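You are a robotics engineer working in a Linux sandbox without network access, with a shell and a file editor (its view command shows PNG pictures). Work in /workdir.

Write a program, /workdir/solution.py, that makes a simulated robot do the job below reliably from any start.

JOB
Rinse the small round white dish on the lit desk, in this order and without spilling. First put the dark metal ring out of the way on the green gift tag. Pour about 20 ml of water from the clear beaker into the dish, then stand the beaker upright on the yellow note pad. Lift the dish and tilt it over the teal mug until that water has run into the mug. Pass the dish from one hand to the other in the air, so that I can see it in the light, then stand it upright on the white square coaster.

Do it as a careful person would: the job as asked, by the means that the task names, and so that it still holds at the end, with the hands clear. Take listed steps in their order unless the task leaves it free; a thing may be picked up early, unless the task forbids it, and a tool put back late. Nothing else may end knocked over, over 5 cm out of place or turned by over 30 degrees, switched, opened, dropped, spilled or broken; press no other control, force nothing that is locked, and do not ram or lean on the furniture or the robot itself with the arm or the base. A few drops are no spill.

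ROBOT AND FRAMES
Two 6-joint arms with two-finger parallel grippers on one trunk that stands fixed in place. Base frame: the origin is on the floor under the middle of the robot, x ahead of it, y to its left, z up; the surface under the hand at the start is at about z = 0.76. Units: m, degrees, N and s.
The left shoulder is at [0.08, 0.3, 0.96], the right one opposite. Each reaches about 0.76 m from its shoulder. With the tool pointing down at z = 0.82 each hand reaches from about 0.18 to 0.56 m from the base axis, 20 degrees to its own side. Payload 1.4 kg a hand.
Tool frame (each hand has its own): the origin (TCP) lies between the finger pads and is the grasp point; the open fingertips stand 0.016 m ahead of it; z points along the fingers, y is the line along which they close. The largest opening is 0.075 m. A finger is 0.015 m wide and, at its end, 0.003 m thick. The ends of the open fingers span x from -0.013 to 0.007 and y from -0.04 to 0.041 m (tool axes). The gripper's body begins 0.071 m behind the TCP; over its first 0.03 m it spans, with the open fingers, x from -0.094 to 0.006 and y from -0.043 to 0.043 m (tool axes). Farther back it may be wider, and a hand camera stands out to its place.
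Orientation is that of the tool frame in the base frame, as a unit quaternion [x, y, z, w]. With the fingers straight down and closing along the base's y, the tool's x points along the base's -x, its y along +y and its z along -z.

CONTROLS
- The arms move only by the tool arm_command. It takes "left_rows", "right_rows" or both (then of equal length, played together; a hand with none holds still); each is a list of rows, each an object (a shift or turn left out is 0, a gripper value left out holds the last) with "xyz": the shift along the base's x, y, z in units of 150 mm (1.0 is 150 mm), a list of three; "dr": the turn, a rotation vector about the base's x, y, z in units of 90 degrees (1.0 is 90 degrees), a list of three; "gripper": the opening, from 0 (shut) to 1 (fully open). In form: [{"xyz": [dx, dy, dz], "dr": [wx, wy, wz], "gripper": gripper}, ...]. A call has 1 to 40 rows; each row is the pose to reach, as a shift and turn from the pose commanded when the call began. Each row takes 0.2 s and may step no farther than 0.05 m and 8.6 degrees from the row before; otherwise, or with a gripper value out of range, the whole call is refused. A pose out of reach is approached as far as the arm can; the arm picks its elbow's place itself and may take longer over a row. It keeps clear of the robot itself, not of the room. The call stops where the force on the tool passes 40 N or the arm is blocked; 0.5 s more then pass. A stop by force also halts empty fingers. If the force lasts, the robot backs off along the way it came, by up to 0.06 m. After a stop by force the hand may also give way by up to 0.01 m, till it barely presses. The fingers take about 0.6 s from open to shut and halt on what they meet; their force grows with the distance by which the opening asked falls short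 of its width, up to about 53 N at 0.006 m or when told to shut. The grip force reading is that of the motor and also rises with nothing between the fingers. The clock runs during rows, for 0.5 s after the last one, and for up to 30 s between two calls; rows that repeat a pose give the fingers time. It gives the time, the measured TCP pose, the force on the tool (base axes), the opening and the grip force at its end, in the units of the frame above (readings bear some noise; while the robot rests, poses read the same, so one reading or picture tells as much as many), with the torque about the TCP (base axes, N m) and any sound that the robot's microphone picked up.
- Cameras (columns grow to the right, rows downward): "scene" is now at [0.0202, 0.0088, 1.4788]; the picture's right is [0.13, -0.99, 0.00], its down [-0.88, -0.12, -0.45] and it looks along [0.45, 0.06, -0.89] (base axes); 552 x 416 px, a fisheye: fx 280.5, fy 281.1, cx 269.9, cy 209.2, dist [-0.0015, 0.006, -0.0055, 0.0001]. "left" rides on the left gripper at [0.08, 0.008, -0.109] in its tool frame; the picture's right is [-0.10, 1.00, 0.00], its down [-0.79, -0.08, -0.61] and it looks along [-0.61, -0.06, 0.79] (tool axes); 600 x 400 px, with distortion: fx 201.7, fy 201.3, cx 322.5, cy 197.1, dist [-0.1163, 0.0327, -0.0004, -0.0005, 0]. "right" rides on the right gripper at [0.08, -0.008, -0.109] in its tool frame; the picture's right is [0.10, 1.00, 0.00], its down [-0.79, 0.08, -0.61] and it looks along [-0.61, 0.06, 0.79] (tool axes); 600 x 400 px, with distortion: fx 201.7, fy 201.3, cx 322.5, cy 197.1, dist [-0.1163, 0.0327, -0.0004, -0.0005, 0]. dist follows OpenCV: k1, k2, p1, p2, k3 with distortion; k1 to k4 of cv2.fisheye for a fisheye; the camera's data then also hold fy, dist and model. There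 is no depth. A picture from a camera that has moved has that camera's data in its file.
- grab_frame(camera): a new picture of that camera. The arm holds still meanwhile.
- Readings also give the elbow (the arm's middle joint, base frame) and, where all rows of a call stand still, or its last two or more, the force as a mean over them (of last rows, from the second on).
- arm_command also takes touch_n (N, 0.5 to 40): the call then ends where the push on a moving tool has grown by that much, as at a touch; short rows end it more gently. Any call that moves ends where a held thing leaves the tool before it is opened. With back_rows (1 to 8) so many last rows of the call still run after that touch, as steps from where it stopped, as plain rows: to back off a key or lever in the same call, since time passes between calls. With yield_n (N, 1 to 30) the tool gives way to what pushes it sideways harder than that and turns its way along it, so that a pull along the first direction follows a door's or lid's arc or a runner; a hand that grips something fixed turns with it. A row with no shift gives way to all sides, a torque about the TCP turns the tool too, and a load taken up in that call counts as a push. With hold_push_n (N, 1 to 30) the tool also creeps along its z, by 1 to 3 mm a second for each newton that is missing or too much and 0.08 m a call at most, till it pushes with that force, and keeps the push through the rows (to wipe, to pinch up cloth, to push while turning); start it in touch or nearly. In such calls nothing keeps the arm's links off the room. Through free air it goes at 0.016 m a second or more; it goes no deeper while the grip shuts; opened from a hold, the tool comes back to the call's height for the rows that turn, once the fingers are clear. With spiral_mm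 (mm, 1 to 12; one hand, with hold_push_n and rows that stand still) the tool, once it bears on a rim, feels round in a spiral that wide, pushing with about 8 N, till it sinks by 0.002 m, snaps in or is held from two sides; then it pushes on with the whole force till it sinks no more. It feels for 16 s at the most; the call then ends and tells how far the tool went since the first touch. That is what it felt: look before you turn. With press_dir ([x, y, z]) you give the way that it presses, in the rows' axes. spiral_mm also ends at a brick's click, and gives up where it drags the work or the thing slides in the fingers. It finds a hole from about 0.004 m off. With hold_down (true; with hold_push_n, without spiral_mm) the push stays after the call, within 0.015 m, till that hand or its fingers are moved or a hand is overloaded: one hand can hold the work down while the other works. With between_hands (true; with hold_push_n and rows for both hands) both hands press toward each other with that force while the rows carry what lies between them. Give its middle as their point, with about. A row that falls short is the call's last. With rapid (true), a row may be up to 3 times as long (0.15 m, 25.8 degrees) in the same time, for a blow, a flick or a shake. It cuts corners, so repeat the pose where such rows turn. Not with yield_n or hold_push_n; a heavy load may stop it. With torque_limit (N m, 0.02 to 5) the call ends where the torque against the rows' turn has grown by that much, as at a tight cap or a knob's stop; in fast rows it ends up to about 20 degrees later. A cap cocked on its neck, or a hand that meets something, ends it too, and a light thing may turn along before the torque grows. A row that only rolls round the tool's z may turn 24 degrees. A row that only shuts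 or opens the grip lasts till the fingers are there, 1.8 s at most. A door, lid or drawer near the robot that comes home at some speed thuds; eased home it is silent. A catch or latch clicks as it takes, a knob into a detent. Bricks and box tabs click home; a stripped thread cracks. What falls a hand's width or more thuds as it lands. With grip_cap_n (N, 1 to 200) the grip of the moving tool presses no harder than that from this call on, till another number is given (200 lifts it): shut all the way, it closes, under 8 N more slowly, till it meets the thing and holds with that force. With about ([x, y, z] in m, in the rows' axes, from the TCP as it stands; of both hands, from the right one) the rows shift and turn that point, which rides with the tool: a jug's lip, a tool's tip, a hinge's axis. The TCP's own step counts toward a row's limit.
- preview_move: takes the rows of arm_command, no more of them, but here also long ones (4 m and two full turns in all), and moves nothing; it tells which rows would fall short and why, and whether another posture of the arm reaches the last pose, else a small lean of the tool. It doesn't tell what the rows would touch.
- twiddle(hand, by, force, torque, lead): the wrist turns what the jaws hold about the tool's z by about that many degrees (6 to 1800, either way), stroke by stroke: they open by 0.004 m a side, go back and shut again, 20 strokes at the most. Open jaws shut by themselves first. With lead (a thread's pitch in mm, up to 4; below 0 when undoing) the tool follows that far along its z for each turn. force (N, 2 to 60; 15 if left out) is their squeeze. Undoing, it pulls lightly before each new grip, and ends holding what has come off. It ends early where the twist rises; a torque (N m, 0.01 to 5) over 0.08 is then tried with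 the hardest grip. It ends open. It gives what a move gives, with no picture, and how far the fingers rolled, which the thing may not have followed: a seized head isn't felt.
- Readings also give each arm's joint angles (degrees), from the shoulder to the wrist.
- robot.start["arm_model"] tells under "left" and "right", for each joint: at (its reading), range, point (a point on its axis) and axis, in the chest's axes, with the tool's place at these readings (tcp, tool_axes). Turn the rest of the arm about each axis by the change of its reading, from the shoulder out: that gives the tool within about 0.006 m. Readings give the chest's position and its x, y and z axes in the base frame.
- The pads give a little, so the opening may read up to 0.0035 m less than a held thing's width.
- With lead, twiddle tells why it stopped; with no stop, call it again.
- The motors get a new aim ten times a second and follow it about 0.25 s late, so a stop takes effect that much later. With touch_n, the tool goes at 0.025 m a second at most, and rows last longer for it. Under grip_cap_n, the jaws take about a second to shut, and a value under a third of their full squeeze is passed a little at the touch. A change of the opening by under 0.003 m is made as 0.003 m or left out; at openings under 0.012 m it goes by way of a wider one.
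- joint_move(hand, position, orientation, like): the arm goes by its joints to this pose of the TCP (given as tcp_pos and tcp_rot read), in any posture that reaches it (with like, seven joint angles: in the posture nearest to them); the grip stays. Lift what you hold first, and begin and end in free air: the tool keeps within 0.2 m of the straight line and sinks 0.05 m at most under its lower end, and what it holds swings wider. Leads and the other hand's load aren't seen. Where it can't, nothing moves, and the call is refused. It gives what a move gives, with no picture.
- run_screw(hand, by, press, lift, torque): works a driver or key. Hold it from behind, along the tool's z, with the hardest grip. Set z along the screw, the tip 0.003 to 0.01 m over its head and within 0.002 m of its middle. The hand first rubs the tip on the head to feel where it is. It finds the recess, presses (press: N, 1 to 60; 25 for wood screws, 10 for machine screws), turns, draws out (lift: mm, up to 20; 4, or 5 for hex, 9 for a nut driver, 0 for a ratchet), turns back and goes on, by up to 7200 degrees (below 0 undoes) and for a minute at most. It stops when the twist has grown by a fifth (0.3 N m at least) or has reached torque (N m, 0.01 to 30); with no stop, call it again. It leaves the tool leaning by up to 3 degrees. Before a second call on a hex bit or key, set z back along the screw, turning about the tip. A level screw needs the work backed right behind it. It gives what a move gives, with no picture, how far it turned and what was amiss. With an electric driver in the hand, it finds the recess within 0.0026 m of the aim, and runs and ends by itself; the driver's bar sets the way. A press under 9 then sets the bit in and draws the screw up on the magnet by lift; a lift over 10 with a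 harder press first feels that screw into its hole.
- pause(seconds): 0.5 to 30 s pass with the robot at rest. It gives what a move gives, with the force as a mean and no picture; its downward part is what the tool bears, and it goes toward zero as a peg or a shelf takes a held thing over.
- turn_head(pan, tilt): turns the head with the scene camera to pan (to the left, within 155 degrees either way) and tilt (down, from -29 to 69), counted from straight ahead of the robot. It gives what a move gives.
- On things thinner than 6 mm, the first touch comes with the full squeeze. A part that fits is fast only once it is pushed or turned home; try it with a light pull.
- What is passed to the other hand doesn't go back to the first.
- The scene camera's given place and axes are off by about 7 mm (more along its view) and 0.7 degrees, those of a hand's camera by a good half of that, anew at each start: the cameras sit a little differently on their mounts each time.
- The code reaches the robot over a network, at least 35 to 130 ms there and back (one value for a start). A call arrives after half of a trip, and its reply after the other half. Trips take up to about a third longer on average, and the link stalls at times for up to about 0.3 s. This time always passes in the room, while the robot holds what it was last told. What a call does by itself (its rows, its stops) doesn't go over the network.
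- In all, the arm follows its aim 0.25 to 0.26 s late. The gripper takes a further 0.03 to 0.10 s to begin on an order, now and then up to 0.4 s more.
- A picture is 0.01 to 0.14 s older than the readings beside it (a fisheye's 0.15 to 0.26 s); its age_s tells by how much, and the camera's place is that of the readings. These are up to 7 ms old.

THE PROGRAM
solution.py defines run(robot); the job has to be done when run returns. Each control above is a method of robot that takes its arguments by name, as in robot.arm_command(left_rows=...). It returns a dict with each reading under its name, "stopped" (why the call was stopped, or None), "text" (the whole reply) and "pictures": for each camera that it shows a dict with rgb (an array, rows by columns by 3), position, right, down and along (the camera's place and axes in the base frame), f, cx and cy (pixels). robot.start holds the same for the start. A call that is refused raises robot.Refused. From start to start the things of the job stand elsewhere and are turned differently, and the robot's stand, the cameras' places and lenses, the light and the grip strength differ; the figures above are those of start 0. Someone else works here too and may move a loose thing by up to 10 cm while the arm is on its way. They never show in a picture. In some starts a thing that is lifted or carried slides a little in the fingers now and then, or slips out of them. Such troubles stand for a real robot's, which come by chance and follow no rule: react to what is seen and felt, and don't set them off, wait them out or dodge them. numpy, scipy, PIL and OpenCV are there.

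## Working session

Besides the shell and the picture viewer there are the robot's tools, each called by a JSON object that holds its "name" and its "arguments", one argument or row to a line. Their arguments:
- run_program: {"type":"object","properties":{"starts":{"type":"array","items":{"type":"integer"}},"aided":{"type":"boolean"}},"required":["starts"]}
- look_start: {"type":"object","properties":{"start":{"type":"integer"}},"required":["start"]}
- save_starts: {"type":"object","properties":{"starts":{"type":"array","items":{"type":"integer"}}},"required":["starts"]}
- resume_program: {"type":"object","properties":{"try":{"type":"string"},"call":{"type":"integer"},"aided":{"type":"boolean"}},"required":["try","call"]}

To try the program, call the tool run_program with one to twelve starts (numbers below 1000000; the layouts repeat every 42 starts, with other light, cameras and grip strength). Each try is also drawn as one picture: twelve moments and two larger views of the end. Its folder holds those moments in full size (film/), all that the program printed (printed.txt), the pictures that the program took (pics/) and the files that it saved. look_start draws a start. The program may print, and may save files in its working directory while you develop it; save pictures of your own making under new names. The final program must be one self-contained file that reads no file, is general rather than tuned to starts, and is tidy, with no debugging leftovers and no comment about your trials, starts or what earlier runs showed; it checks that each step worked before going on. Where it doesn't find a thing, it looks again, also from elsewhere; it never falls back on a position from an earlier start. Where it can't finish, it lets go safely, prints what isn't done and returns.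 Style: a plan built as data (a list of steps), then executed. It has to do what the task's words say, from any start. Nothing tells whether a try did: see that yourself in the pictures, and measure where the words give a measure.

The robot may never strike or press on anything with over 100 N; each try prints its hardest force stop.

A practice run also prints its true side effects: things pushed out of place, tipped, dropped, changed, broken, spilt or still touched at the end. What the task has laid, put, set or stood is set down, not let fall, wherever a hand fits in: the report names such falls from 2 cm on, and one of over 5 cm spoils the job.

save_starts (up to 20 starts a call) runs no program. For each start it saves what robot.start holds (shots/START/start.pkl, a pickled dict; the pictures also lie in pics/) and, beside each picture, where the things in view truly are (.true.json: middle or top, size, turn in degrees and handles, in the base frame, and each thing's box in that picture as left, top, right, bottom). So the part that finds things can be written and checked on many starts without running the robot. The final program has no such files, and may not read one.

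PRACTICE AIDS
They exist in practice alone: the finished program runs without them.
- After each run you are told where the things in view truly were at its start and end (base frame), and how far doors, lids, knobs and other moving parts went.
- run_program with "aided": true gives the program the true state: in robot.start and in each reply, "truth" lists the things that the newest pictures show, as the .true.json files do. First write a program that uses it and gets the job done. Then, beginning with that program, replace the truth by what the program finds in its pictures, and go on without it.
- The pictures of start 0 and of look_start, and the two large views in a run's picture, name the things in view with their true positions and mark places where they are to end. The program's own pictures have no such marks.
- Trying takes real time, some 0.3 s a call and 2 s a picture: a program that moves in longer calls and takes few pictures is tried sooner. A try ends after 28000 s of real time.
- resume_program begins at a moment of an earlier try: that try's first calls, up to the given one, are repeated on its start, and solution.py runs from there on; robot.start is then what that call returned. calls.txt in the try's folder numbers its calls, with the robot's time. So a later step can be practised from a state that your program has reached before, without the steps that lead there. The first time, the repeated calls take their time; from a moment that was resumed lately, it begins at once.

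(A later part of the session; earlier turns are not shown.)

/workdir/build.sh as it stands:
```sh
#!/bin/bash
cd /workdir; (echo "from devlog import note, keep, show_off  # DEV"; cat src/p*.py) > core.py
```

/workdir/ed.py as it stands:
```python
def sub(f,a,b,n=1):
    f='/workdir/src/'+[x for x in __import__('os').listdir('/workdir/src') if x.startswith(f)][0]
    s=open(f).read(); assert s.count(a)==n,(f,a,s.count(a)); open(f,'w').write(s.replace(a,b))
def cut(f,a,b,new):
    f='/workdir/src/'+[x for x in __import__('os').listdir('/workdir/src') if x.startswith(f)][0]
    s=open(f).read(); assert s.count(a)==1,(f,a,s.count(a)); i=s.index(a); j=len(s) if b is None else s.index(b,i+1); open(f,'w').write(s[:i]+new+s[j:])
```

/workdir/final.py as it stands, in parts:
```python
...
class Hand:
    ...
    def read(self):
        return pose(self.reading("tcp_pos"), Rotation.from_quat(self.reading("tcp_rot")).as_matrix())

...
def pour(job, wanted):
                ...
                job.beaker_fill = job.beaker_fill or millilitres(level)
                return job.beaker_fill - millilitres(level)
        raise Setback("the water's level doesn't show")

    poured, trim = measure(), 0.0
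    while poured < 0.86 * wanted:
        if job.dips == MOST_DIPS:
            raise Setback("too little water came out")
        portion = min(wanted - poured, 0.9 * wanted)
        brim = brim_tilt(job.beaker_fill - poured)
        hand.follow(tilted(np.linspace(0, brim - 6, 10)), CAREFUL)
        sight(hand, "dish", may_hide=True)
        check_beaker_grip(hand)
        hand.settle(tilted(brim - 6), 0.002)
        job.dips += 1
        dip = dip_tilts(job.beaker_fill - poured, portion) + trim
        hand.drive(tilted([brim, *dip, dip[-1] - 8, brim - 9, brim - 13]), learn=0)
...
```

View /workdir/v/m.png

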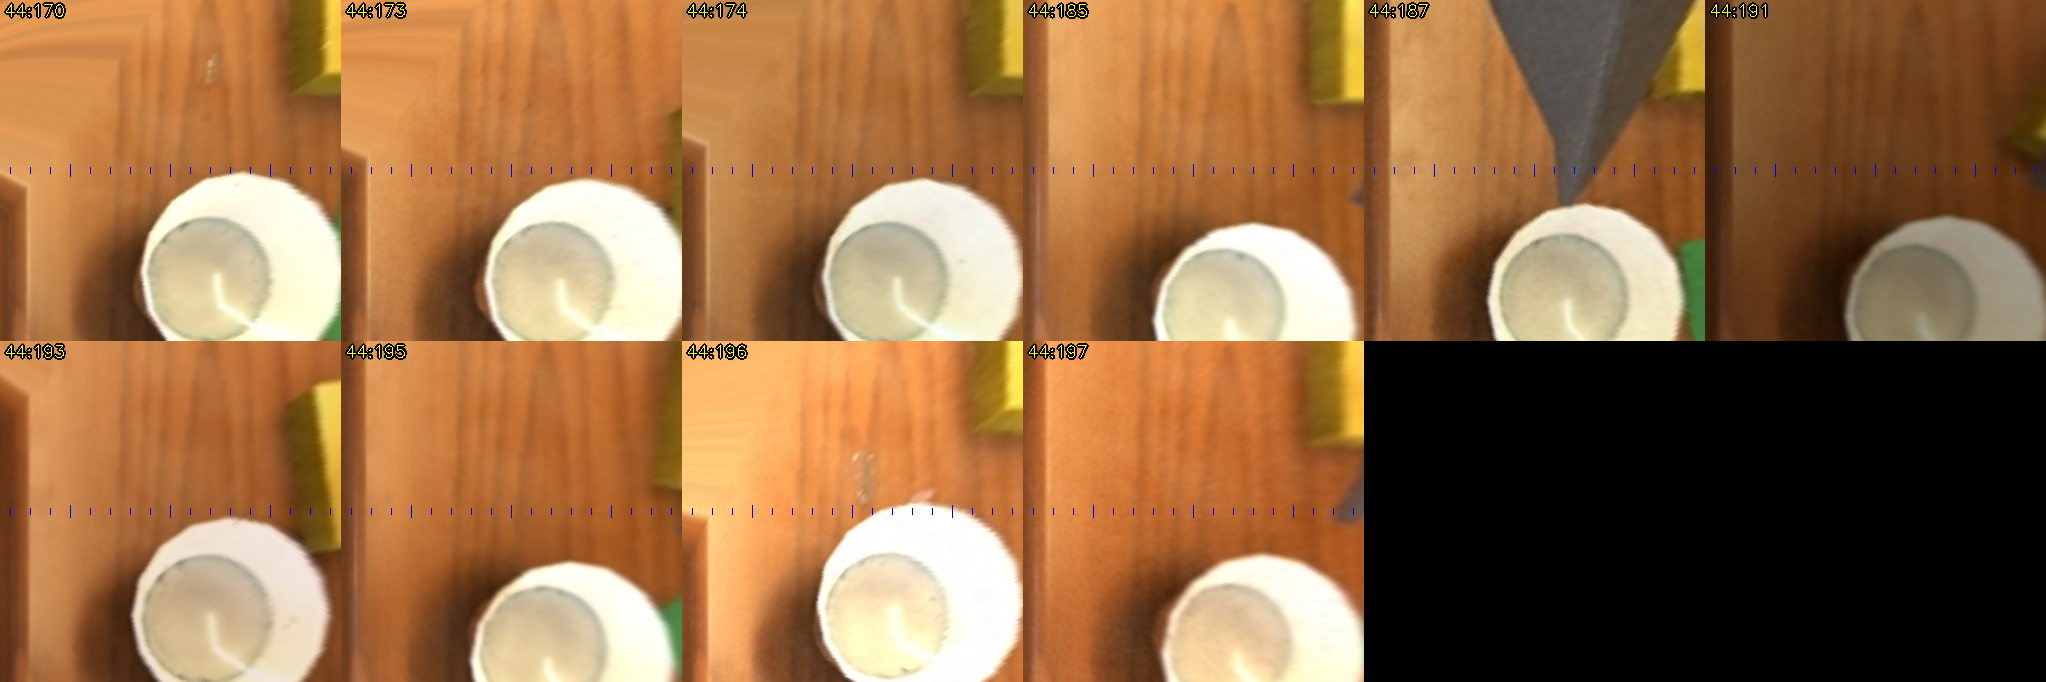

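```bash
cd /workdir; python - <<'E'
from ed import *
sub('p9','portion = min(wanted - poured, 0.9 * wanted)','portion = min(wanted - poured, 0.95 * wanted)')
E
./build.sh; cat final.sh; ./final.sh; sed -n 1,30p final.py; sed -n '/^# Pictures\|^class View/,$p' final.py | sed -n 1,420p
```

```text
#!/bin/bash
cd /workdir; ./build.sh; grep -v '# DEV$' core.py | cat -s > v/final_raw.py
python - <<'P'
import re
s=open('/workdir/core.py').read()
s=''.join(l for l in s.splitlines(True) if not l.rstrip().endswith('# DEV'))
s=re.sub(r'\n\n\n+(    def )',r'\n\n\1',s); s=re.sub(r'\n{4,}','\n\n\n',s)
open('/workdir/final.py','w').write(s)
P
python -c "import final" && wc -l final.py
2048 final.py
import contextlib
import copy
import itertools

import cv2
import numpy as np
from scipy.ndimage import gaussian_filter1d
from scipy.spatial.transform import Rotation

# ----------------------------------------------------------------------------
# Geometry. Lengths are in m, angles in degrees, poses are 4 x 4 matrices.
# ----------------------------------------------------------------------------

EX, EY, UP = np.eye(3)


def vec(*values):
    return np.array(values, float)


def unit(v):
    return v / np.maximum(np.linalg.norm(v, axis=-1, keepdims=True), 1e-12)


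def turn(rotvec):
    return Rotation.from_rotvec(rotvec, degrees=True).as_matrix()


def rotvec_of(R):
    return Rotation.from_matrix(R).as_rotvec(degrees=True)
# Pictures and the fitting of outlines
# ----------------------------------------------------------------------------

SHADES = {  # weights of log red, green and blue that make a thing stand out against wood
    "white": (0.0, 0.0, 1.0),
    "pale": (-1.0, 0.0, 1.0),
    "yellow": (-0.35, 1.25, -0.25),
    "green": (-1.0, 1.0, 0.0),
    "dark": (-1.0, 0.0, 0.0),
}


class View:
    """A picture with its lens and the best known pose of its camera."""

    def __init__(self, picture):
        self.rgb = np.ascontiguousarray(picture["rgb"][:, :, :3])
        self.focal = vec(picture["f"], picture.get("fy", picture["f"]))
        self.middle = vec(picture["cx"], picture["cy"])
        self.dist = np.asarray(picture["dist"], float)
        self.fisheye = picture["model"] == "fisheye"
        axes = np.array([picture["right"], picture["down"], picture["along"]], float).T
        self.pose = pose(picture["position"], Rotation.from_matrix(axes).as_matrix())
        self.log = np.log(self.rgb.astype(np.float32) + 12)
        self.clear = np.zeros(self.rgb.shape[:2], np.uint8)
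        self.clear[3:-3, 3:-3] = 1
        self._shades = {}

    @property
    def eye(self):
        return self.pose[:3, 3]

    def lens(self, q):
        """Pixels of points that are given in the camera's axes."""
        d = self.dist
        if self.fisheye:
            r = np.hypot(q[..., 0], q[..., 1]) + 1e-12
            theta = np.arctan2(r, q[..., 2])
            t = theta ** 2
            xy = q[..., :2] * (theta * (1 + t * (d[0] + t * (d[1] + t * (d[2] + t * d[3])))) / r)[..., None]
        else:
            depth = np.maximum(q[..., 2], 0.25 * np.linalg.norm(q, axis=-1) + 1e-9)
            a, b = q[..., 0] / depth, q[..., 1] / depth
            t = a * a + b * b
            k = 1 + t * (d[0] + t * (d[1] + t * d[4]))
            xy = np.stack([a * k + 2 * d[2] * a * b + d[3] * (t + 2 * a * a),
                           b * k + 2 * d[3] * a * b + d[2] * (t + 2 * b * b)], -1)
        return self.middle + self.focal * xy

    def pixels(self, points):
        return self.lens((np.asarray(points, float) - self.eye) @ self.pose[:3, :3])

    def shade(self, name):
        if name not in self._shades:
            self._shades[name] = cv2.GaussianBlur(self.log @ np.float32(SHADES[name]), (0, 0), 0.6)
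        return self._shades[name]

    @staticmethod
    def sample(image, uv):
        flat = np.float32(np.clip(uv, -1e4, 1e4)).reshape(-1, 2)
        padded = np.resize(flat, (-(-len(flat) // 1024), 1024, 2))
        values = cv2.remap(image, padded, None, cv2.INTER_LINEAR, borderMode=cv2.BORDER_REPLICATE)
        return values.reshape((-1,) + image.shape[2:])[:len(flat)].reshape(uv.shape[:-1] + image.shape[2:])

    def visible(self, uv):
        return self.sample(self.clear, uv) > 0

    def hide(self, points, margin=3):
        """Marks the hull of these points as covered."""
        hull = cv2.convexHull(np.int32(np.clip(self.pixels(points), -2000, 2000)))
        cv2.fillConvexPoly(self.clear, hull, 0)
        cv2.polylines(self.clear, [hull], True, 0, 2 * margin + 1)

    def hide_balls(self, middles, radii):
        for middle, radius in zip(middles, radii):
            if (middle - self.eye) @ self.pose[:3, 2] > radius:
                self.hide(middle + circle(radius, 0, np.arange(8) * np.pi / 4) @ self.pose[:3, :3].T, 1)

    def copy(self):
        other = copy.copy(self)
        other.clear = self.clear.copy()
        return other

    def straight_edges(self):
        """For each straight edge: the normal of its plane of sight (camera axes) and its length."""
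        size, f = vec(860, 580), self.focal[0]
        rays = np.c_[(grid(np.arange(size[1]), np.arange(size[0]))[:, ::-1] - size / 2) / f, np.ones(int(size.prod()))]
        uv = self.lens(rays).reshape(int(size[1]), int(size[0]), 2).astype(np.float32)
        grey = np.uint8(255 * np.sqrt(cv2.cvtColor(self.rgb, cv2.COLOR_RGB2GRAY) / 255.0))
        flat = cv2.remap(grey, uv, None, cv2.INTER_CUBIC, borderMode=cv2.BORDER_REPLICATE)
        found = cv2.createLineSegmentDetector().detect(flat)[0]
        ends = np.zeros((0, 2, 2)) if found is None else found.reshape(-1, 2, 2).astype(float)
        rays = np.concatenate([(ends - size / 2) / f, np.ones((len(ends), 2, 1))], -1)
        normals = np.cross(unit(rays[:, 0]), unit(rays[:, 1]))
        lengths = np.linalg.norm(normals, axis=1) * f
        keep = lengths > 12
        if keep.any():
            keep &= self.visible(self.lens(rays.mean(1)))
        return unit(normals[keep]), lengths[keep]

    def room_turn(self, doubt):
        """The turn that makes the furniture's edges run along the base's axes, and how sure it is."""
        normals, lengths = self.straight_edges()
        if len(lengths) < 8:
            return np.eye(3), np.eye(3) * doubt ** 2
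        normals = normals @ self.pose[:3, :3].T
        noise = np.hypot(np.radians(0.25), 0.25 / lengths)
        tries = grid(*[span(min(2.5 * doubt, 10), 2.0)] * 3)
        misses = np.abs(np.einsum("kij,nj->kni", turn(tries), normals)).min(2)
        votes = np.exp(-0.5 * (misses / np.radians(1.2)) ** 2) @ lengths
        best = None
        for start in tries[np.argsort(-votes)[:8]]:
            R = turn(start)
            for width in (3, 2, 1.5, 1, 1, 1, 1):
                n = normals @ R.T
                axis = np.abs(n).argmin(1)
                miss = n[np.arange(len(n)), axis]
                J = np.radians(np.cross(n, np.eye(3)[axis]))
                weight = 1 / (noise * (1 + (miss / (width * noise)) ** 2)) ** 2
                H = (J.T * weight) @ J + np.eye(3) / doubt ** 2
                R = turn(-np.linalg.solve(H, (J.T * weight) @ miss + rotvec_of(R) / doubt ** 2)) @ R
            support = (lengths / (1 + (miss / noise) ** 2)).sum() - 10 * np.sum((rotvec_of(R) / doubt) ** 2)
            if best is None or support > best[0]:
                best = support, R, np.linalg.inv(H)
        return best[1:]


class Outline:
    """Points on the edges of a thing, with the edges' direction and a point on their inner side."""

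    def __init__(self, points, tangents, inner, shade, contrast):
        self.points, self.tangents = np.asarray(points, float), unit(np.asarray(tangents, float))
        self.inner = np.broadcast_to(inner, self.points.shape)
        self.shade, self.contrast = shade, contrast

    @classmethod
    def polyline(cls, corners, inner, shade, contrast, step=0.004):
        points, tangents = [], []
        for a, b in zip(corners[:-1], corners[1:]):
            n = max(int(round(np.linalg.norm(b - a) / step)), 1)
            points += [a + (b - a) * (i + 0.5) / n for i in range(n)]
            tangents += [b - a] * n
        return cls(points, tangents, inner, shade, contrast)

    @classmethod
    def arc(cls, radius, z, angles, inner, shade, contrast):
        return cls(circle(radius, z, angles), circle(1, 0, np.asarray(angles) + np.pi / 2), inner, shade, contrast)

    def carried(self, T):
        return Outline(carry(T, self.points), self.tangents @ T[:3, :3].T, carry(T, self.inner), self.shade, self.contrast)

    def drawn(self, view, T):
        """Pixels and outward normals with the thing at pose T."""
        uv = view.pixels(carry(T, self.points))
        along = unit(view.pixels(carry(T, self.points + 5e-4 * self.tangents)) - uv)
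        normals = np.stack([along[:, 1], -along[:, 0]], -1)
        outward = ((uv - view.pixels(carry(T, self.inner))) * normals).sum(1)
        return uv, normals * np.where(outward < 0, -1, 1)[:, None]


def edge_support(view, outline, uv, normals, width):
    """From 0 to 1: how clearly the shade falls off outward at these pixels."""
    image = view.shade(outline.shade)
    fall = view.sample(image, uv - width * normals) - view.sample(image, uv + width * normals)
    return np.clip(fall / outline.contrast, -0.3, 1.0), view.visible(uv)


def search_outline(view, outlines, T, shifts, width=2.0):
    """Scores each of the shifts (base axes) of a thing that is near pose T."""
    total, count, whole = 0.0, 0.0, 0
    for outline in outlines:
        normals = outline.drawn(view, T)[1]
        uv = view.pixels(carry(T, outline.points) + shifts[:, None])
        support, seen = edge_support(view, outline, uv, normals, width)
        total, count, whole = total + (support * seen).sum(1), count + seen.sum(1), whole + len(normals)
    return total / (count + 0.2 * (whole - count) + 1)


def edge_offsets(view, outline, uv, normals, reach):
    """How far along each normal the nearest fitting edge lies, and a weight for each."""
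    steps = span(reach + 1.5, 0.5)
    along = normals[:, ::-1] * vec(1, -1)
    places = uv[:, None] + steps[None, :, None] * normals[:, None]
    image = view.shade(outline.shade)
    profile = sum(view.sample(image, places + s * along[:, None]) for s in (-1, 0, 1)) / 3
    fall = profile[:, :-4] - profile[:, 4:]
    steps = steps[2:-2]
    peak = (fall[:, 1:-1] >= fall[:, :-2]) & (fall[:, 1:-1] > fall[:, 2:])
    merit = np.where(peak, np.minimum(fall[:, 1:-1], 2 * outline.contrast), 0) * np.exp(-0.5 * (steps[1:-1] / reach) ** 2)
    k, rows = merit.argmax(1) + 1, np.arange(len(uv))
    before, top, after = fall[rows, k - 1], fall[rows, k], fall[rows, k + 1]
    offset = steps[k] + np.clip(0.25 * (after - before) / np.maximum(2 * top - before - after, 1e-6), -0.5, 0.5)
    weight = np.clip(top / (0.6 * outline.contrast), 0, 1) ** 2 * (merit.max(1) > 0)
    return offset, weight * view.visible(uv + offset[:, None] * normals)


def fit_outline(views, outlines_for, T, doubt, reaches=(4, 3, 2, 1.5, 1.5)):
    """Refines a thing's pose. `doubt` holds the prior's spread in shift and turn (base axes).

    Gives the pose, the share of the visible outline that lies on a fitting edge, and the covariance.
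    """
    doubt = np.maximum(np.asarray(doubt, float), 1e-7)
    nudges = np.diag([2e-4] * 3 + [0.2] * 3)
    prior = T

    def moved(by):
        return pose(T[:3, 3] + by[:3], turn(by[3:]) @ T[:3, :3])

    for reach in reaches:
        rows, offsets, weights, seen = [], [], [], 0
        for view in views:
            for outline in outlines_for(carry(inverse(T), view.eye)):
                uv, normals = outline.drawn(view, T)
                offset, weight = edge_offsets(view, outline, uv, normals, reach)
                rows.append(np.stack([((view.pixels(carry(moved(n), outline.points)) - uv) * normals).sum(1) / n.sum()
                                      for n in nudges], 1))
                offsets.append(offset)
                weights.append(weight)
                seen += view.visible(uv).sum()
        J, offset, weight = np.vstack(rows), np.concatenate(offsets), np.concatenate(weights)
        away, step = np.concatenate(difference(prior, T)), np.zeros(6)
        for _ in range(4):
            w = weight / (1 + ((offset - J @ step) / (0.4 * reach)) ** 2) / 0.8 ** 2
            H = (J.T * w) @ J + np.diag(doubt ** -2)
            step = np.linalg.solve(H, (J.T * w) @ offset - away / doubt ** 2)
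        T = moved(step)
    fitting = (weight * (np.abs(offset - J @ step) < 1.0)).sum()
    return T, float(fitting / max(seen, 0.3 * len(offset))), np.linalg.inv(H)


# ----------------------------------------------------------------------------
# The things of the job. A thing's frame lies in the middle of its foot, z up.
# ----------------------------------------------------------------------------

DESK_Z = 0.76
ROUND = {  # foot radius, top radius, height
    "dish": (0.0175, 0.0415, 0.027),
    "ring": (0.0172, 0.0172, 0.018),
    "beaker": (0.0332, 0.0361, 0.110),
    "mug": (0.0385, 0.0392, 0.095),
}
FLAT = {  # width, length, thickness
    "tag": (0.055, 0.100, 0.001),
    "pad": (0.076, 0.076, 0.012),
    "coaster": (0.095, 0.095, 0.004),
}
LOOKS = {  # the shade that shows the thing, and its usual step at the thing's edge
    "dish": ("white", 0.45), "ring": ("dark", 0.5), "beaker": ("pale", 0.15), "mug": ("green", 0.35),
    "tag": ("green", 0.4), "pad": ("yellow", 0.25), "coaster": ("white", 0.45),
}
RING_SEAT = 0.004
GLASS, GLASS_FLOOR = 0.003, 0.0035  # thickness of the beaker's wall and floor
FULL_TURN = np.linspace(0, 2 * np.pi, 48, endpoint=False)


def flat_corners(name):
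    width, length, thickness = FLAT[name]
    return np.array([[x * width / 2, y * length / 2, thickness] for x, y in ((1, 1), (-1, 1), (-1, -1), (1, -1))])


def spare_room(name, support):
    """How far a thing may stand from the middle of a flat support, across it and along it."""
    return vec(*FLAT[support][:2]) / 2 - np.mean(ROUND[name][:2])


def solid_points(name):
    """Points whose hull is the thing."""
    if name in FLAT:
        return np.vstack([flat_corners(name), flat_corners(name) * vec(1, 1, 0)])
    foot, top, height = ROUND[name]
    return np.vstack([circle(foot, 0, FULL_TURN[::3]), circle(top, height, FULL_TURN[::3])])


def outlines_of(name, eye):
    """The edges of a thing that show from `eye` (in the thing's frame)."""
    look, near_by = LOOKS[name], np.linalg.norm(eye) < 0.35
    if name in FLAT:
        corners = flat_corners(name)
        edge = Outline.polyline(corners[[0, 1, 2, 3, 0]], corners.mean(0), *look, step=0.006)
        if near_by and name != "tag":
            side_shows = ((eye - edge.points) * np.cross(edge.tangents, UP)).sum(1) > 0
            edge.points[side_shows, 2] = 0
        return [edge]
    foot, top, height = ROUND[name]
    if name == "dish":
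        return [Outline.arc(top, height, FULL_TURN, UP * height, *look)]
    facing = np.arctan2(eye[1], eye[0])
    radius_at_eye = foot + (top - foot) * eye[2] / height
    half = np.arccos(np.clip(radius_at_eye / np.hypot(eye[0], eye[1]), -0.98, 0.98))
    sweep = np.linspace(-0.9, 0.9, 15)
    near, far = facing + half * sweep, facing + np.pi + (np.pi - half) * sweep
    middle = UP * height / 2
    edges = [Outline.polyline(np.array([circle(foot, 0, a), circle(top, height, a)]), middle, *look, step=height / 14 if height > 0.05 else 0.005)
             for a in (facing - half, facing + half)]
    edges.append(Outline.arc(foot, 0.004 * (name == "mug"), near if eye[2] > 0 else far, middle, *look))
    if name == "beaker" and near_by:
        edges.append(Outline.arc(foot - GLASS, GLASS_FLOOR, near if eye[2] > 0 else far, middle, "pale", 0.1))
        if eye[2] < 0.8 * height:
            edges.append(Outline.arc(top - GLASS, height, far[2:-2], 0.02 * UP, "white", 0.12))
    if name == "mug":
        edges.append(Outline.arc(top, height, far if eye[2] > height else near, middle, "pale", 0.4))
    else:
        edges.append(Outline.arc(top, height, far if eye[2] > height else near, middle, *look))
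    return edges


# ----------------------------------------------------------------------------
# The hands as their own cameras see them (tool axes; the right hand mirrors the left)
# ----------------------------------------------------------------------------

HANDS = ("left", "right")
MIRROR = {"left": 1, "right": -1}
WIDEST = 0.075
FINGER_Z = vec(0.014, 0.003, -0.009, -0.022, -0.037, -0.050, -0.058)
FINGERS = {  # side: thickness at FINGER_Z, x of the back at the root, set-off of the inner edge at both ends
    1: (vec(0.0025, 0.0044, 0.0060, 0.0106, 0.0166, 0.0212, 0.0212), 0.0072, vec(0.0001, 0.0018)),
    -1: (vec(0.0032, 0.0056, 0.0082, 0.0144, 0.0215, 0.0278, 0.0282), 0.0020, vec(0.0007, 0.0023)),
}


def finger_edges(hand, gap):
    """For each finger its side, its outer edge and its inner edge."""
    for side, (thickness, root_x, set_off) in FINGERS.items():
        side *= MIRROR[hand]
        outer = np.c_[np.interp(FINGER_Z, (-0.058, 0.016), (root_x, 0.0052)), side * (gap / 2 + thickness), FINGER_Z]
        inner = np.c_[(-0.011, -0.048), side * (gap / 2 + set_off), (0.014, -0.03)]
        yield side, outer, inner


def finger_outlines(hand, gap):
    outlines = []
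    for side, outer, inner in finger_edges(hand, gap):
        face = side * gap / 2
        outlines += [Outline.polyline(outer, vec(-0.01, face, -0.04), "dark", 0.3, step=0.003),
                     Outline.polyline(inner, vec(0, face + side * 0.01, -0.03), "dark", 0.3, step=0.003),
                     Outline([[0.0052, face + side * 0.0012, 0.016]] * 4, [EY] * 4, EY * face, "dark", 0.3)]
    return outlines


def hide_hand(view, T, hand, gap, fingers=True, margin=3):
    """Covers the gripper, whose tool frame is at T, in a view."""
    for side, outer, inner in finger_edges(hand, gap) if fingers else ():
        root = [[x, side * (gap / 2 + t), -0.066] for x in (0.004, -0.085) for t in (0, 0.027)]
        view.hide(carry(T, np.vstack([outer[:3], inner, [[0.005, side * gap / 2, 0.016]]])), margin)
        view.hide(carry(T, np.vstack([outer[2:], inner[1:], root])), margin)
    view.hide(carry(T, grid((0.003, -0.09), (-0.048, 0.048), (-0.066, -0.095))), margin)
    view.hide(carry(T, grid((0.007, -0.01), MIRROR[hand] * (gap / 2 + vec(-0.039, 0.02)), (-0.063, -0.07))), margin)
    view.hide(carry(T, grid((-0.015, -0.07), (-0.03, 0.03), (-0.095, -0.15))), margin)


# ----------------------------------------------------------------------------
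# The arms and what they must keep clear of
# ----------------------------------------------------------------------------

UPPER_ARM, FOREARM, WRIST_LINK, FOREARM_BEND, STRETCHED = 0.264, 0.2522, 0.074, 13.76, 0.512
WRIST_IN_TOOL = vec(-0.044, 0, -0.1663)
JOINT_LOW = vec(-80, -60, 30, -88, 2, -118)  # with a straighter elbow, friction reads as a force that stops the arm
JOINT_HIGH = vec(100, 118, 175, 88, 178, 118)

TRUNK = (vec(-0.15, -0.43, 0.6), vec(0.168, 0.43, 0.895))
FURNITURE = {  # boxes, from the front right corner of the desk
    "desk": ((-0.008, 0.0, 0.0), (0.55, 1.7, DESK_Z)),
    "knobs": ((-0.04, 0.0, 0.0), (0.0, 1.7, 0.70)),
    "side wall": ((0.195, 0.003, DESK_Z), (0.55, 0.035, 1.3)),
    "switch": ((0.225, 0.03, 0.85), (0.26, 0.05, 0.885)),
    "back wall": ((0.51, -1.0, 0.0), (0.7, 1.7, 2.0)),
    "hutch": ((0.195, 0.0, 1.22), (0.55, 1.7, 2.0)),
    "printer": ((0.255, 0.392, DESK_Z), (0.49, 0.725, 0.912)),
    "tray": ((0.047, 0.445, DESK_Z), (0.26, 0.678, 0.787)),
    "sheet": ((0.16, 0.49, 0.8), (0.26, 0.625, 0.87)),
    "screen": ((0.1, 0.85, DESK_Z), (0.55, 1.7, 1.21)),
    "side table": ((-0.3, -1.2, 0.0), (0.55, -0.1, 0.765)),
    "office things": ((0.0, -1.2, DESK_Z), (0.55, -0.28, 0.86)),
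    "files": ((-0.3, -1.2, DESK_Z), (0.55, -0.55, 1.05)),
}


def shoulder(hand):
    return vec(0.06, 0.3 * MIRROR[hand], 0.96)


def arm_frames(hand, q):
    """Tool poses, and points and axes of the six joints, for rows of joint angles."""
    q, side = np.atleast_2d(q), -MIRROR[hand]
    yaw = about(UP, side * q[:, 0])

    def pitched(angle):
        return yaw @ about(EY, angle)

    link = pitched(q[:, 1] + q[:, 2] + q[:, 3])
    R = link @ about(EX, side * (q[:, 4] - 90)) @ about(UP, side * q[:, 5])
    upper = shoulder(hand) + 0.02 * yaw[:, :, 0]
    elbow = upper + UPPER_ARM * pitched(q[:, 1])[:, :, 2]
    lower = elbow + FOREARM * pitched(q[:, 1] + q[:, 2] - FOREARM_BEND)[:, :, 2]
    wrist = lower + WRIST_LINK * link[:, :, 2]
    points = np.stack([upper - 0.02 * yaw[:, :, 0], upper, elbow, lower, wrist, wrist], 1)
    axes = np.stack([side * yaw[:, :, 2]] + [yaw[:, :, 1]] * 3 + [side * link[:, :, 0], side * R[:, :, 2]], 1)
    return pose(wrist - R @ WRIST_IN_TOOL, R), points, axes


def joints_for(hand, poses):
    """Joint angles for tool poses, and the degrees or mm left to the nearest limit (below 0: out of reach)."""
    poses, side = np.asarray(poses).reshape(-1, 4, 4), -MIRROR[hand]
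    R = poses[:, :3, :3]
    wrist = poses[:, :3, 3] + R @ WRIST_IN_TOOL - shoulder(hand)
    yaw = np.degrees(np.arctan2(wrist[:, 1], wrist[:, 0]))
    M = about(UP, -yaw) @ R
    swing = -np.degrees(np.arcsin(np.clip(M[:, 1, 2], -1, 1)))
    pitch = np.arctan2(M[:, 0, 2], M[:, 2, 2]) % (2 * np.pi)
    roll = np.degrees(np.arctan2(M[:, 1, 0], M[:, 1, 1]))
    out = np.hypot(wrist[:, 0], wrist[:, 1]) - 0.02 - WRIST_LINK * np.sin(pitch)
    high = wrist[:, 2] - WRIST_LINK * np.cos(pitch)
    cosine = (out ** 2 + high ** 2 - UPPER_ARM ** 2 - FOREARM ** 2) / (2 * UPPER_ARM * FOREARM)
    bend = np.arccos(np.clip(cosine, *np.cos(np.radians(vec(JOINT_HIGH[2] - 1, JOINT_LOW[2] + 1) - FOREARM_BEND))))
    lift = np.degrees(np.arctan2(out, high) - np.arctan2(FOREARM * np.sin(bend), UPPER_ARM + FOREARM * np.cos(bend)))
    elbow = np.degrees(bend) + FOREARM_BEND
    q = np.c_[side * yaw, lift, elbow, np.degrees(pitch) - lift - elbow, 90 + side * swing, side * roll]
    slack = np.minimum(q - JOINT_LOW, JOINT_HIGH - q).min(1)
    return q, np.minimum(slack, 1000 * (STRETCHED - np.hypot(out, high)))
```

```bash
cd /workdir; grep -v '# DEV$' src/p5*.py; grep -v '# DEV$' src/p6*.py | sed -n '/    def drive/,$p'
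```

```text
# ----------------------------------------------------------------------------
# Finding things in pictures
# ----------------------------------------------------------------------------

TINTS = {  # ranges of log(green / red) and log(blue / green)
    "tag": ((0.2, 1.2), (-1.2, -0.33)), "mug": ((0.15, 1.5), (-0.3, 0.3)), "pad": ((-0.24, 0.1), (-2.0, -0.36)),
    "coaster": ((-0.24, 0.1), (-0.38, 0.1)), "dish": ((-0.26, 0.1), (-0.36, 0.1)), "beaker": ((-0.3, 0.1), (-0.3, 0.15)),
}
WORK_AREA = (vec(0.0, 0.0), vec(0.45, 0.44))  # on the desk, from its front right corner
DESK_EDGES = (  # corners, a point on the brighter side and the step in shade, from the same corner
    (((-0.0075, 0.6), (-0.0075, -0.001)), (0.2, 0.3), 0.2),
    (((-0.0075, -0.001), (0.19, -0.001)), (0.2, 0.3), 0.4),
    (((0.0485, 0.67), (0.0485, 0.4465), (0.2565, 0.4465)), (0.15, 0.55), 0.45),
    (((0.2565, 0.44), (0.2565, 0.394), (0.48, 0.394)), (0.35, 0.5), 0.5),
)
GLIMPSED, SEEN_WELL, SEEN_SURELY = 0.3, 0.42, 0.7


def face_points(name, eye):
    """Points of a thing that show its colour from `eye` (in the thing's frame), however it is turned."""
    if name in FLAT:
        width, _, thickness = FLAT[name]
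        return np.vstack([circle(r * width, thickness, FULL_TURN[::4]) for r in (0.25, 0.42)])
    if name == "dish":
        return circle(0.033, 0.021, FULL_TURN[::2])
    foot, _, height = ROUND[name]
    facing = np.arctan2(eye[1], eye[0]) + np.linspace(-0.9, 0.9, 6)
    return np.vstack([circle(foot, s * height, facing) for s in (0.15, 0.35, 0.55, 0.75)])


def tint_share(view, name, points):
    """For rows of points, the share of the visible ones that has the thing's colour."""
    uv = view.pixels(points)
    seen = view.visible(uv)
    ratios = np.diff(view.sample(view.log, uv), axis=-1)
    low, high = np.array(TINTS[name]).T
    slack = 0.0 if view.fisheye else 0.08  # a hand's camera shows stronger casts
    fits = ((ratios > low - slack) & (ratios < high + slack)).all(-1)
    return (fits * seen).sum(-1) / np.maximum(seen.sum(-1), 0.12 * seen.shape[-1])


def find_thing(view, name, T, shifts, turns=(0,), doubt=(0.01, 0.01, 0, 0, 0, 0)):
    """Looks for a thing at these shifts and turns from pose T. Gives its pose, a score and the covariance."""
    tint = np.ones(len(shifts))
    if name in TINTS:
        faces = carry(T, face_points(name, carry(inverse(T), view.eye)))
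        tint = np.minimum(tint_share(view, name, faces + shifts[:, None]) / 0.8, 1)
    likely = np.argsort(0.01 * np.linalg.norm(shifts, axis=1) - tint)[:3000] if name in TINTS else np.arange(len(shifts))
    likely = likely[tint[likely] > 0.3]
    if not len(likely):
        return T, 0.0, None
    tries = []
    for angle in turns:
        turned = turned_about(T, T[:3, 3], angle * UP)
        scores = search_outline(view, outlines_of(name, carry(inverse(turned), view.eye)), turned, shifts[likely]) * tint[likely]
        tries.append((scores.max(), shifted(turned, shifts[likely[scores.argmax()]]), tint[likely[scores.argmax()]]))
    _, best, best_tint = max(tries, key=lambda t: t[0])
    found, fit, covariance = fit_outline([view], lambda eye: outlines_of(name, eye), best, doubt, (3, 2, 1.5, 1.5))
    return found, fit * best_tint, covariance


def find_on_desk(view, name, corner, z=DESK_Z):
    """Searches the whole work area."""
    near, far = WORK_AREA
    shifts = grid(*[span(half, 0.004) for half in (far - near) / 2], [0])
    T = pose([*(corner[:2] + (near + far) / 2), z])
    if name not in FLAT:
        return find_thing(view, name, T, shifts)
    turns = np.arange(0, 180 if name == "tag" else 90, 7.5)
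    return find_thing(view, name, T, shifts, turns, (0.01, 0.01, 0, 0, 0, 8))


def find_handle(view, mug):
    """The heading of the mug's handle; where none shows, it is behind the mug."""
    view = view.copy()
    view.hide(carry(mug, solid_points("mug")), 1)
    bow = np.array([(0.056, 0, 0.082), (0.066, 0, 0.076), (0.071, 0, 0.066), (0.072, 0, 0.055), (0.069, 0, 0.044), (0.06, 0, 0.033)])
    headings = np.arange(0, 360, 4)
    uv = view.pixels(mug[:3, 3] + np.einsum("kij,nj->kni", about(UP, headings), bow))
    teal, seen = view.sample(view.shade("green"), uv), view.visible(uv)
    scores = (np.clip((teal + 0.05) / 0.2, -1, 1) * seen).sum(1)
    scores = sum(np.roll(scores, k) for k in (-1, 0, 1)) / 3
    return float(headings[scores.argmax()]) if scores.max() > 0.5 else heading_of(mug[:3, 3] - view.eye)


def find_desk(view):
    """The shift of the furniture (to the desk's front right corner, on the floor), and a score."""
    outlines = [Outline.polyline(np.c_[corners, np.full(len(corners), DESK_Z)], vec(*inner, DESK_Z), "white", contrast, 0.01)
                for corners, inner, contrast in DESK_EDGES]
    guess = pose(vec(0.4, -0.25, 0))
    shifts = grid(span(0.2, 0.006), span(0.25, 0.006), [0])
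    guess = shifted(guess, shifts[search_outline(view, outlines, guess, shifts, 2.5).argmax()])
    shifts = grid(span(0.024, 0.003), span(0.018, 0.003), span(0.03, 0.006))
    guess = shifted(guess, shifts[search_outline(view, outlines, guess, shifts, 1.5).argmax()])
    found, fit, _ = fit_outline([view], lambda eye: outlines, guess, (0.01, 0.01, 0.01, 0, 0, 0), (3, 2, 1.5))
    return found[:3, 3], fit


def unhidden(view, room, name, place=None):
    """The view with all that is covered which may stand between the camera and this thing."""
    view = view.copy()
    for other, T in room.things.items():
        away = T[:3, 3] - view.eye
        if other == name or other not in ROUND or away @ view.pose[:3, 2] < 0.03 or (name, other) == ("dish", "ring"):
            continue
        if (name, other) == ("ring", "dish"):
            foot, top, height = ROUND["dish"]
            near = np.arctan2(-away[1], -away[0]) + np.linspace(-0.55, 0.55, 5)
            if -away[2] < 1.2 * np.hypot(*away[:2]):
                view.hide(carry(pose(T[:3, 3]), np.vstack([circle(top, height, near), circle(top, 0, near)])), 1)
        elif place is None or name in FLAT or np.hypot(*away[:2]) < np.hypot(*(place - view.eye)[:2]):
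            view.hide(carry(T, solid_points(other)), 1)
            if other == "mug" and room.handle is not None:
                view.hide(T[:3, 3] + grid((0.04, 0.077), (-0.007, 0.007), (0.022, 0.088)) @ about(UP, room.handle).T, 1)
    return view


def share_in_sight(view, name, T):
    return view.visible(view.pixels(carry(T, solid_points(name)))).mean()


def plainly_gone(view, name, T):
    """Whether a good part of the thing's place is in sight, and not in the thing's colour."""
    faces = carry(T, face_points(name, carry(inverse(T), view.eye)))
    return view.visible(view.pixels(faces)).mean() > 0.3 and tint_share(view, name, faces) < 0.5


def find_in_hand(view, name, in_tool):
    """Finds a held thing, which may have slid or swung between the pads. The view is posed in tool axes.

    Gives its pose in the tool and a score. The known pose stays unless another fits clearly better.
    """
    def outlines(eye):
        return [o.carried(guess) for o in outlines_of(name, carry(inverse(guess), eye))]

    shifts, swings = grid(span(0.014, 0.002), [0], span(0.014, 0.002)), span(24, 3)
    guess, enough = in_tool, {"ring": SEEN_SURELY, "dish": 0.6, "beaker": SEEN_WELL}[name]
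    best = in_tool, fit_outline([view], outlines, pose(), np.zeros(6), (2,))[1]
    for drop in np.arange(0, 0.5 * ROUND[name][2], 0.016):
        guess = in_tool @ pose(-drop * UP)
        scores = np.array([search_outline(view, outlines(view.eye), pose(R=about(EY, s)), shifts, 1.5) for s in swings])
        scores -= 0.004 * np.abs(swings)[:, None] + 6 * np.linalg.norm(shifts, axis=1)
        i, k = np.unravel_index(scores.argmax(), scores.shape)
        for start in (pose(), pose(shifts[k], about(EY, swings[i]))):
            moved, score, _ = fit_outline([view], outlines, start, (0.003, 0.001, 0.003, 1, 3, 1), (4, 3, 2, 1.5, 1.5))
            if score - 20 * max(np.linalg.norm(moved[:3, 3]) - 0.009, 0) > max(best[1] + 0.08 + 0.15 * (drop > 0), enough):
                best = moved @ guess, score
        if best[1] >= SEEN_SURELY:
            break
    return best


# ----------------------------------------------------------------------------
# Water
# ----------------------------------------------------------------------------

LEVELS = np.arange(0.02, 0.08, 0.00025)
POOL_LEVELS = np.arange(0.009, 0.0245, 0.0002)
DISH_FLOOR = 0.006
ROW_TIME = 0.2
STEADY_FLOW = 18.0  # ml a second; a weak stream clings to the beaker's wall
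LIP_HOLD = 1.0  # degrees of tilt past the brim before any water runs
LIP_FLOW = 1.15  # ml a second for each squared degree of tilt beyond that


def bore(z):
    """The beaker's inner radius at height z."""
    foot, top, height = ROUND["beaker"]
    return foot - GLASS + (top - foot) * z / height


def waterline(view, beaker):
    """For each of LEVELS: how clearly a level line shows there on the near wall of the beaker."""
    eye, up = carry(inverse(beaker), view.eye), beaker[2, :3]
    line = circle(1, 0, np.arctan2(eye[1], eye[0]) + np.linspace(-0.9, 0.9, 48))
    line[:, 2] = -(line @ up) / up[2]
    levels = LEVELS[:, None, None]
    wall = view.sample(view.log, view.pixels(carry(beaker, bore(levels) * line + levels * UP)))
    steps = np.gradient(wall.reshape(len(LEVELS), 8, 6, 3).mean(2), axis=0)
    strength = gaussian_filter1d(np.linalg.norm(steps, axis=-1), 2.5, axis=0)
    return np.log(1 + strength / 0.008).mean(1)


def level_of(waterlines):
    """The level that the pictures agree on, and how far it stands out from any other."""
    score = np.mean(waterlines, 0)
    away = np.abs(LEVELS - LEVELS[score.argmax()])
    weights = np.maximum(score - 0.5 * (score.max() + np.median(score)), 0) * (away < 0.002)
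    return float(weights @ LEVELS / weights.sum()), float(score.max() - score[away > 0.003].max())


def millilitres(level):
    return 1e6 * np.pi * bore((level + GLASS_FLOOR) / 2) ** 2 * (level - GLASS_FLOOR)


def pool_radius(z):
    return 0.029 + (z - 0.017) / 1.08


def pool(view, dish):
    """The ml in the level dish, from the line where the darker water meets its wall; 0 where none shows."""
    height = ROUND["dish"][2]
    eye = carry(inverse(dish), view.eye)
    shores, rises = circle(1, 0, FULL_TURN) * pool_radius(POOL_LEVELS)[:, None, None], POOL_LEVELS[:, None, None]
    shores += rises * UP
    sights = shores + (eye - shores) * (height - rises) / (eye[2] - rises)
    uv = view.pixels(carry(dish, shores))
    seen = (np.linalg.norm(sights[..., :2], axis=-1) < pool_radius(height) - 0.002) & view.visible(uv)
    bright = view.sample(view.log, uv).mean(-1)
    steps, seen = np.clip(bright[6:] - bright[:-6], -0.12, 0.12), seen[6:] & seen[:-6]
    clarity = gaussian_filter1d((steps * seen).sum(1) / np.maximum(seen.sum(1), 14), 1)
    z = np.linspace(DISH_FLOOR, POOL_LEVELS[3 + clarity.argmax()], 50)
    return float(1e6 * np.pi * np.mean(pool_radius(z) ** 2) * (z[-1] - z[0])) if clarity.max() > 0.07 else 0.0


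def dip_tilts(water, portion):
    """Tilts, one a row, that pour a portion from the beaker at an even flow."""
    rows = max(round(portion / (ROW_TIME * STEADY_FLOW)), 2)
    head = LIP_HOLD + np.sqrt(portion / (rows * ROW_TIME * LIP_FLOW))
    return vec(*[brim_tilt(water - portion * (row + 0.5) / rows) + head for row in range(rows)])


def brim_tilt(water):
    """The tilt at which so many ml reach the beaker's lip."""
    height = ROUND["beaker"][2]
    z, dz = np.linspace(GLASS_FLOOR, height, 400, retstep=True)
    tilts = np.arange(85, 10, -0.5)
    shore = np.clip((bore(height) - np.outer(1 / np.tan(np.radians(tilts)), height - z)) / bore(z), -1, 1)
    wet = bore(z) ** 2 * (np.arccos(shore) - shore * np.sqrt(1 - shore ** 2))
    return float(np.interp(water, 1e6 * dz * wet.sum(1), tilts))
    def drive(self, poses, learn=0.6, bearing=True, **options):
        """Goes through true poses, leading each joint by as much as friction and load hold it back."""
        wanted = np.clip(self.joints(poses)[0], JOINT_LOW + 1, JOINT_HIGH - 1)
        wanted = np.vstack([wanted, wanted[-1]])
        mass = MASS[self.load[0]] if self.load and bearing else 0.0
        start = at = joints_for(self.name, self.read)[0][0]
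        commands = []
        for q, droop in zip(wanted, self.droop(wanted)):
            moves = np.abs(q - at) > 0.1
            self.way, at = np.where(moves, np.sign(q - at), self.way), np.where(moves, q, at)
            self.lead += 0.6 * (self.way * FRICTION_LAG - self.lead)
            self.borne += 0.5 * (mass - self.borne)
            commands.append(q + self.bias + self.lead - self.borne * droop)
        self.send(arm_frames(self.name, np.clip(commands, JOINT_LOW + 0.2, JOINT_HIGH - 0.2))[0], **options)
        if self.unsure_moves and learn:  # a stop leaves the commanded pose unknown; where the arm ends up tells it
            missed = np.concatenate(difference(arm_frames(self.name, wanted[-1])[0][0], self.read))
            self.command, self.unsure_moves, learn = displaced(self.command[None], missed[None])[0], self.unsure_moves - 1, 0
        short = wanted[-1] - joints_for(self.name, self.read)[0][0]
        self.bias = np.clip(self.bias + learn * short * (at != start), -1.5, 1.5)

    def follow(self, path, pace, **options):
        self.drive(paced(self, [self.pose, *path], pace), **options)

    def line(self, goal, pace=CAREFUL, **options):
        self.follow([goal], pace, **options)

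    def settle(self, goal, within=0.0016, tries=2, learn=0.6):
        for _ in range(tries):
            shift, rotation = difference(self.pose, goal)
            if np.linalg.norm(shift) < within and np.linalg.norm(rotation) < 0.8:
                return
            self.line(goal, SLOW, learn=learn)

    def go(self, goal, pace=BRISK, gap=None, level=False, **near):
        """Finds a free way to the goal and takes it."""
        width = self.gap if gap is None else max(gap, self.gap)
        path, free = find_path(self.job.room_now(), self.name, self.pose, goal, width, self.load, level, **near)
        if path is None:
            raise Setback(f"the {self.name} hand has no free way")
        self.follow(path, pace, gap=gap)

    def grip(self, gap, rows=2, **options):
        self.send([self.command] * rows, gap, **options)

    def close_on(self, name, thing, grip):
        """Shuts the fingers on a thing at this pose. They draw it to the middle between them."""
        self.grip(0)
        if not self.grips(name):
            raise Setback(f"the {self.name} fingers missed the {name}")
        in_tool = inverse(self.pose) @ thing
        self.load = name, shifted(in_tool, -carry(in_tool, grip[:3, 3])[1] * EY)

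    def snapshot(self):
        """A picture, with the tool's read pose when it was taken. A stretched arm is given time to come to rest."""
        if joints_for(self.name, self.read)[0][0, 2] < 42:
            self.job.call("pause", seconds=1)
        view = self.job.picture(self.name)
        return view, view.pose @ inverse(self.given_mount)

    def calibrate(self, views):
        """Finds how the camera sits on the hand, from the open fingers in its pictures."""
        views = [view.copy() for view in views]
        for view in views:
            view.pose = self.given_mount
        outlines = finger_outlines(self.name, self.gap)
        shifts = grid(*[span(0.0135, 0.0015)] * 3)
        scores = sum(search_outline(view, outlines, np.eye(4), shifts) for view in views)
        fingers, fit, _ = fit_outline(views, lambda eye: outlines, pose(shifts[scores.argmax()]), [0.004] * 3 + [0.3] * 3)
        self.mount = inverse(fingers) @ self.given_mount
        return fit

    def aimed(self, view, read):
        view.pose = self.job.belief.as_true(self.name, read[None])[0] @ self.mount
        return view

    def look(self, snapshot=None):
        """Takes a picture and learns from the furniture's edges how the hand is truly turned."""
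        belief = self.job.belief
        view, self.seen_from = snapshot or self.snapshot()
        belief.arrive(self.name, self.seen_from)
        tool = self.aimed(view, self.seen_from).pose @ inverse(self.mount)
        view.hide_balls(*self.job.other(self).balls(loaded=False))
        if self.load:
            self.check_load(view.copy())
        hide_hand(view, tool, self.name, self.gap)
        bare = unhidden(view, self.job.room_now(), None)
        for name, T in self.job.room.things.items():
            if name in FLAT:
                bare.hide(carry(T, 1.2 * solid_points(name)))
        if self.load:
            bare.hide(carry(tool @ self.load[1], solid_points(self.load[0])), 6)
        rows = belief.terms(self.name, self.seen_from)[0, 3:]
        doubt = max(np.sqrt(np.diag(rows @ belief.covariance @ rows.T).max()), 0.6)
        R, covariance = bare.room_turn(1.5 * doubt)
        took = belief.learn(rows, rotvec_of(R), 3 * covariance + 0.08 ** 2 * np.eye(3), gate=5)
        self.view = self.aimed(view, self.seen_from)

    def check_load(self, view):
        """Makes sure that the thing is still held, and learns how it lies between the fingers."""
        name, in_tool = self.load
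        view.pose = self.mount
        hide_hand(view, pose(), self.name, self.gap, fingers=name != "beaker")
        found, score = find_in_hand(view, name, in_tool)
        if not self.grips(name):
            raise Setback(f"the {name} has left the {self.name} hand")
        self.load, self.load_fit = (name, found), score

    def grips(self, name):
        low, high = HELD_GAP[name]
        return low <= self.gap <= high

    def view_of(self, name, place):
        """The last picture, with all covered that may hide a thing at this place."""
        view = unhidden(self.view, self.job.room_now(), name, place)
        if self.load:
            view.hide(carry(view.pose @ inverse(self.mount) @ self.load[1], solid_points(self.load[0])))
        return view

    def find(self, name, expected, reach, rise=0.004):
        """Looks for a thing in the last picture, first close to the expected pose. Gives its pose, a score and the covariance."""
        view, best = self.view_of(name, expected[:3, 3]), None
        doubt = (0.008, 0.008, 0.008, 0, 0, 3 * (name in FLAT))
        for half in sorted({min(reach, 0.006), reach}):
            shifts = grid(span(half, 0.0015), span(half, 0.0015), span(rise, 0.004))
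            finding = find_thing(view, name, expected, shifts, (-4, 0, 4) if name in FLAT else (0,), doubt)
            if best is None or finding[1] > best[1] + 0.08:
                best = finding
        found, score, covariance = best
        return found, score, covariance

    def spot(self, name, reach=0.021, may_have_moved=True):
        """Finds a thing near its known place in the last picture, and learns from where it shows."""
        belief, room, view = self.job.belief, self.job.room_now(), self.view
        expected = room.things[name]
        found, score, covariance = self.find(name, expected, reach)
        if score < SEEN_WELL:
            return False
        terms = belief.terms(self.name, self.seen_from)[0]
        lever = found[:3, 3] - (view.pose @ inverse(self.mount))[:3, 3]
        rows = -terms[:3] - np.radians(np.cross(terms[3:].T, lever)).T
        rows[:2, belief.part[name]] += np.eye(2)
        sight = found[:3, 3] - view.eye
        noise = 3 * covariance[:3, :3] + 0.012 ** 2 * np.outer(sight, sight) + 0.0004 ** 2 * np.eye(3)
        if not belief.learn(rows, found[:3, 3] - expected[:3, 3], noise, gate=4):
            if score < SEEN_SURELY or not may_have_moved:
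                return False
            belief.put(name, expected[:3, 3], 0.03)
            belief.learn(rows, found[:3, 3] - expected[:3, 3], noise)
        room.things[name][:3, :3] = found[:3, :3]
        self.aimed(self.view, self.seen_from)
        return True
```

```bash
cd /workdir; grep -h "^path " runs/04[14]_*/log.txt runs/039_*/log.txt runs/032_*/log.txt | awk '{print $4}' | sort -n | head -12 | tr '\n' ' '; echo; python -m pyflakes final.py 2>&1 | head; python - <<'E'
import ast,collections
src=open('/workdir/final.py').read(); t=ast.parse(src)
loads=collections.Counter(n.id for n in ast.walk(t) if isinstance(n,ast.Name) and isinstance(n.ctx,ast.Load))
attrs=collections.Counter(n.attr for n in ast.walk(t) if isinstance(n,ast.Attribute) and isinstance(n.ctx,ast.Load))
for n in ast.walk(t):
    if isinstance(n,(ast.FunctionDef,ast.ClassDef)) and not loads[n.name] and not attrs[n.name]: print('unused def',n.name)
    if isinstance(n,ast.Attribute) and isinstance(n.ctx,ast.Store) and not attrs[n.attr]: print('unused attr',n.attr)
    if isinstance(n,ast.FunctionDef):
        L={m.id for m in ast.walk(n) if isinstance(m,ast.Name) and isinstance(m.ctx,ast.Load)}
        for m in ast.walk(n):
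            if isinstance(m,ast.Name) and isinstance(m.ctx,ast.Store) and m.id not in L and m.id!='_': print('unused var',n.name,m.id)
        for a in n.args.args:
            if a.arg not in L and a.arg!='self': print('unused arg',n.name,a.arg)
for n in t.body:
    if isinstance(n,ast.Assign):
        for m in ast.walk(n.targets[0]):
            if isinstance(m,ast.Name) and not loads[m.id]: print('unused const',m.id)
print(max(map(len,src.splitlines())), sum(len(l)>140 for l in src.splitlines()))
E
grep -n "DEV" src/p6*.py src/p7*.py | cut -c1-170; grep -niE "start [0-9]|trial|run [0-9]|debug|note\(|keep\(|open\(" final.py
```

```text
0.005 0.008 0.009 0.010 0.010 0.011 0.011 0.011 0.011 0.011 0.011 0.012 
python3.13: No module named pyflakes
unused var find_path attempt
unused var unhidden foot
unused def run
unused def __init__
unused def __init__
unused def __init__
unused def __init__
unused def __init__
unused var go free
unused var look took
unused def __init__
147 4
src/p6_hand.py:182:                note("SHORT", *show_off(self.read, self.command), "q", joints_for(self.name, [self.command, self.read])[0].round(), self.job.readings["
src/p6_hand.py:211:            note("RESYNC", missed)  # DEV
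src/p6_hand.py:214:        note("drive", self.name, self.job.readings["clock"], "to", poses[-1][:3, 3], "off", *show_off(self.pose, poses[-1]), "bias", self.bias.round(2)
src/p6_hand.py:233:        note("path", self.name, "free %.3f" % free)  # DEV
src/p6_hand.py:240:        note("grip", self.name, gap, "->", self.gap, self.reading("finger_force"), self.pose[:3, 3], self.reading("force"))  # DEV
src/p6_hand.py:267:        note("mount", self.name, (fingers[:3, 3] * 1000).round(1), rotvec_of(fingers[:3, :3]).round(2), "fit %.2f" % fit)  # DEV
src/p6_hand.py:294:        note("look", self.name, "turn", rotvec_of(R).round(2), "sd", np.sqrt(np.diag(covariance)).round(2), "doubt %.1f" % doubt, took)  # DEV
src/p6_hand.py:303:        keep(self.name + "_held", view, [(name, in_tool, (255, 255, 0)), (name, found)], self)  # DEV
src/p6_hand.py:304:        note("held", self.name, name, "score %.2f" % score, "moved", *show_off(found, in_tool), "gap", self.gap)  # DEV
src/p6_hand.py:330:        keep(self.name + "_" + name, view, [(name, expected, (255, 255, 0)), (name, found)], self)  # DEV
src/p6_hand.py:331:        note("spot", self.name, name, "score %.2f" % score, "off", ((found[:3, 3] - expected[:3, 3]) * 1000).round(1), "sd", None if covariance is None
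src/p6_hand.py:350:            note("moved", name)  # DEV
src/p7_job.py:27:    def dump(self, tag):  # DEV
src/p7_job.py:28:        __import__("devrun").dump(self, tag)  # DEV
src/p7_job.py:61:        note("desk", corner, "fit %.2f" % fit, rotvec_of(R))  # DEV
src/p7_job.py:95:            note("survey", name, "score %.2f" % score, "hidden" * int(hidden), found[:3, 3], "" if known is None else ((found - known)[:2, 3] * 1000).rou
src/p7_job.py:99:                note("MOVED" * (known is not None), name)  # DEV
src/p7_job.py:102:        keep("scene", view, list(room.things.items()))  # DEV
```

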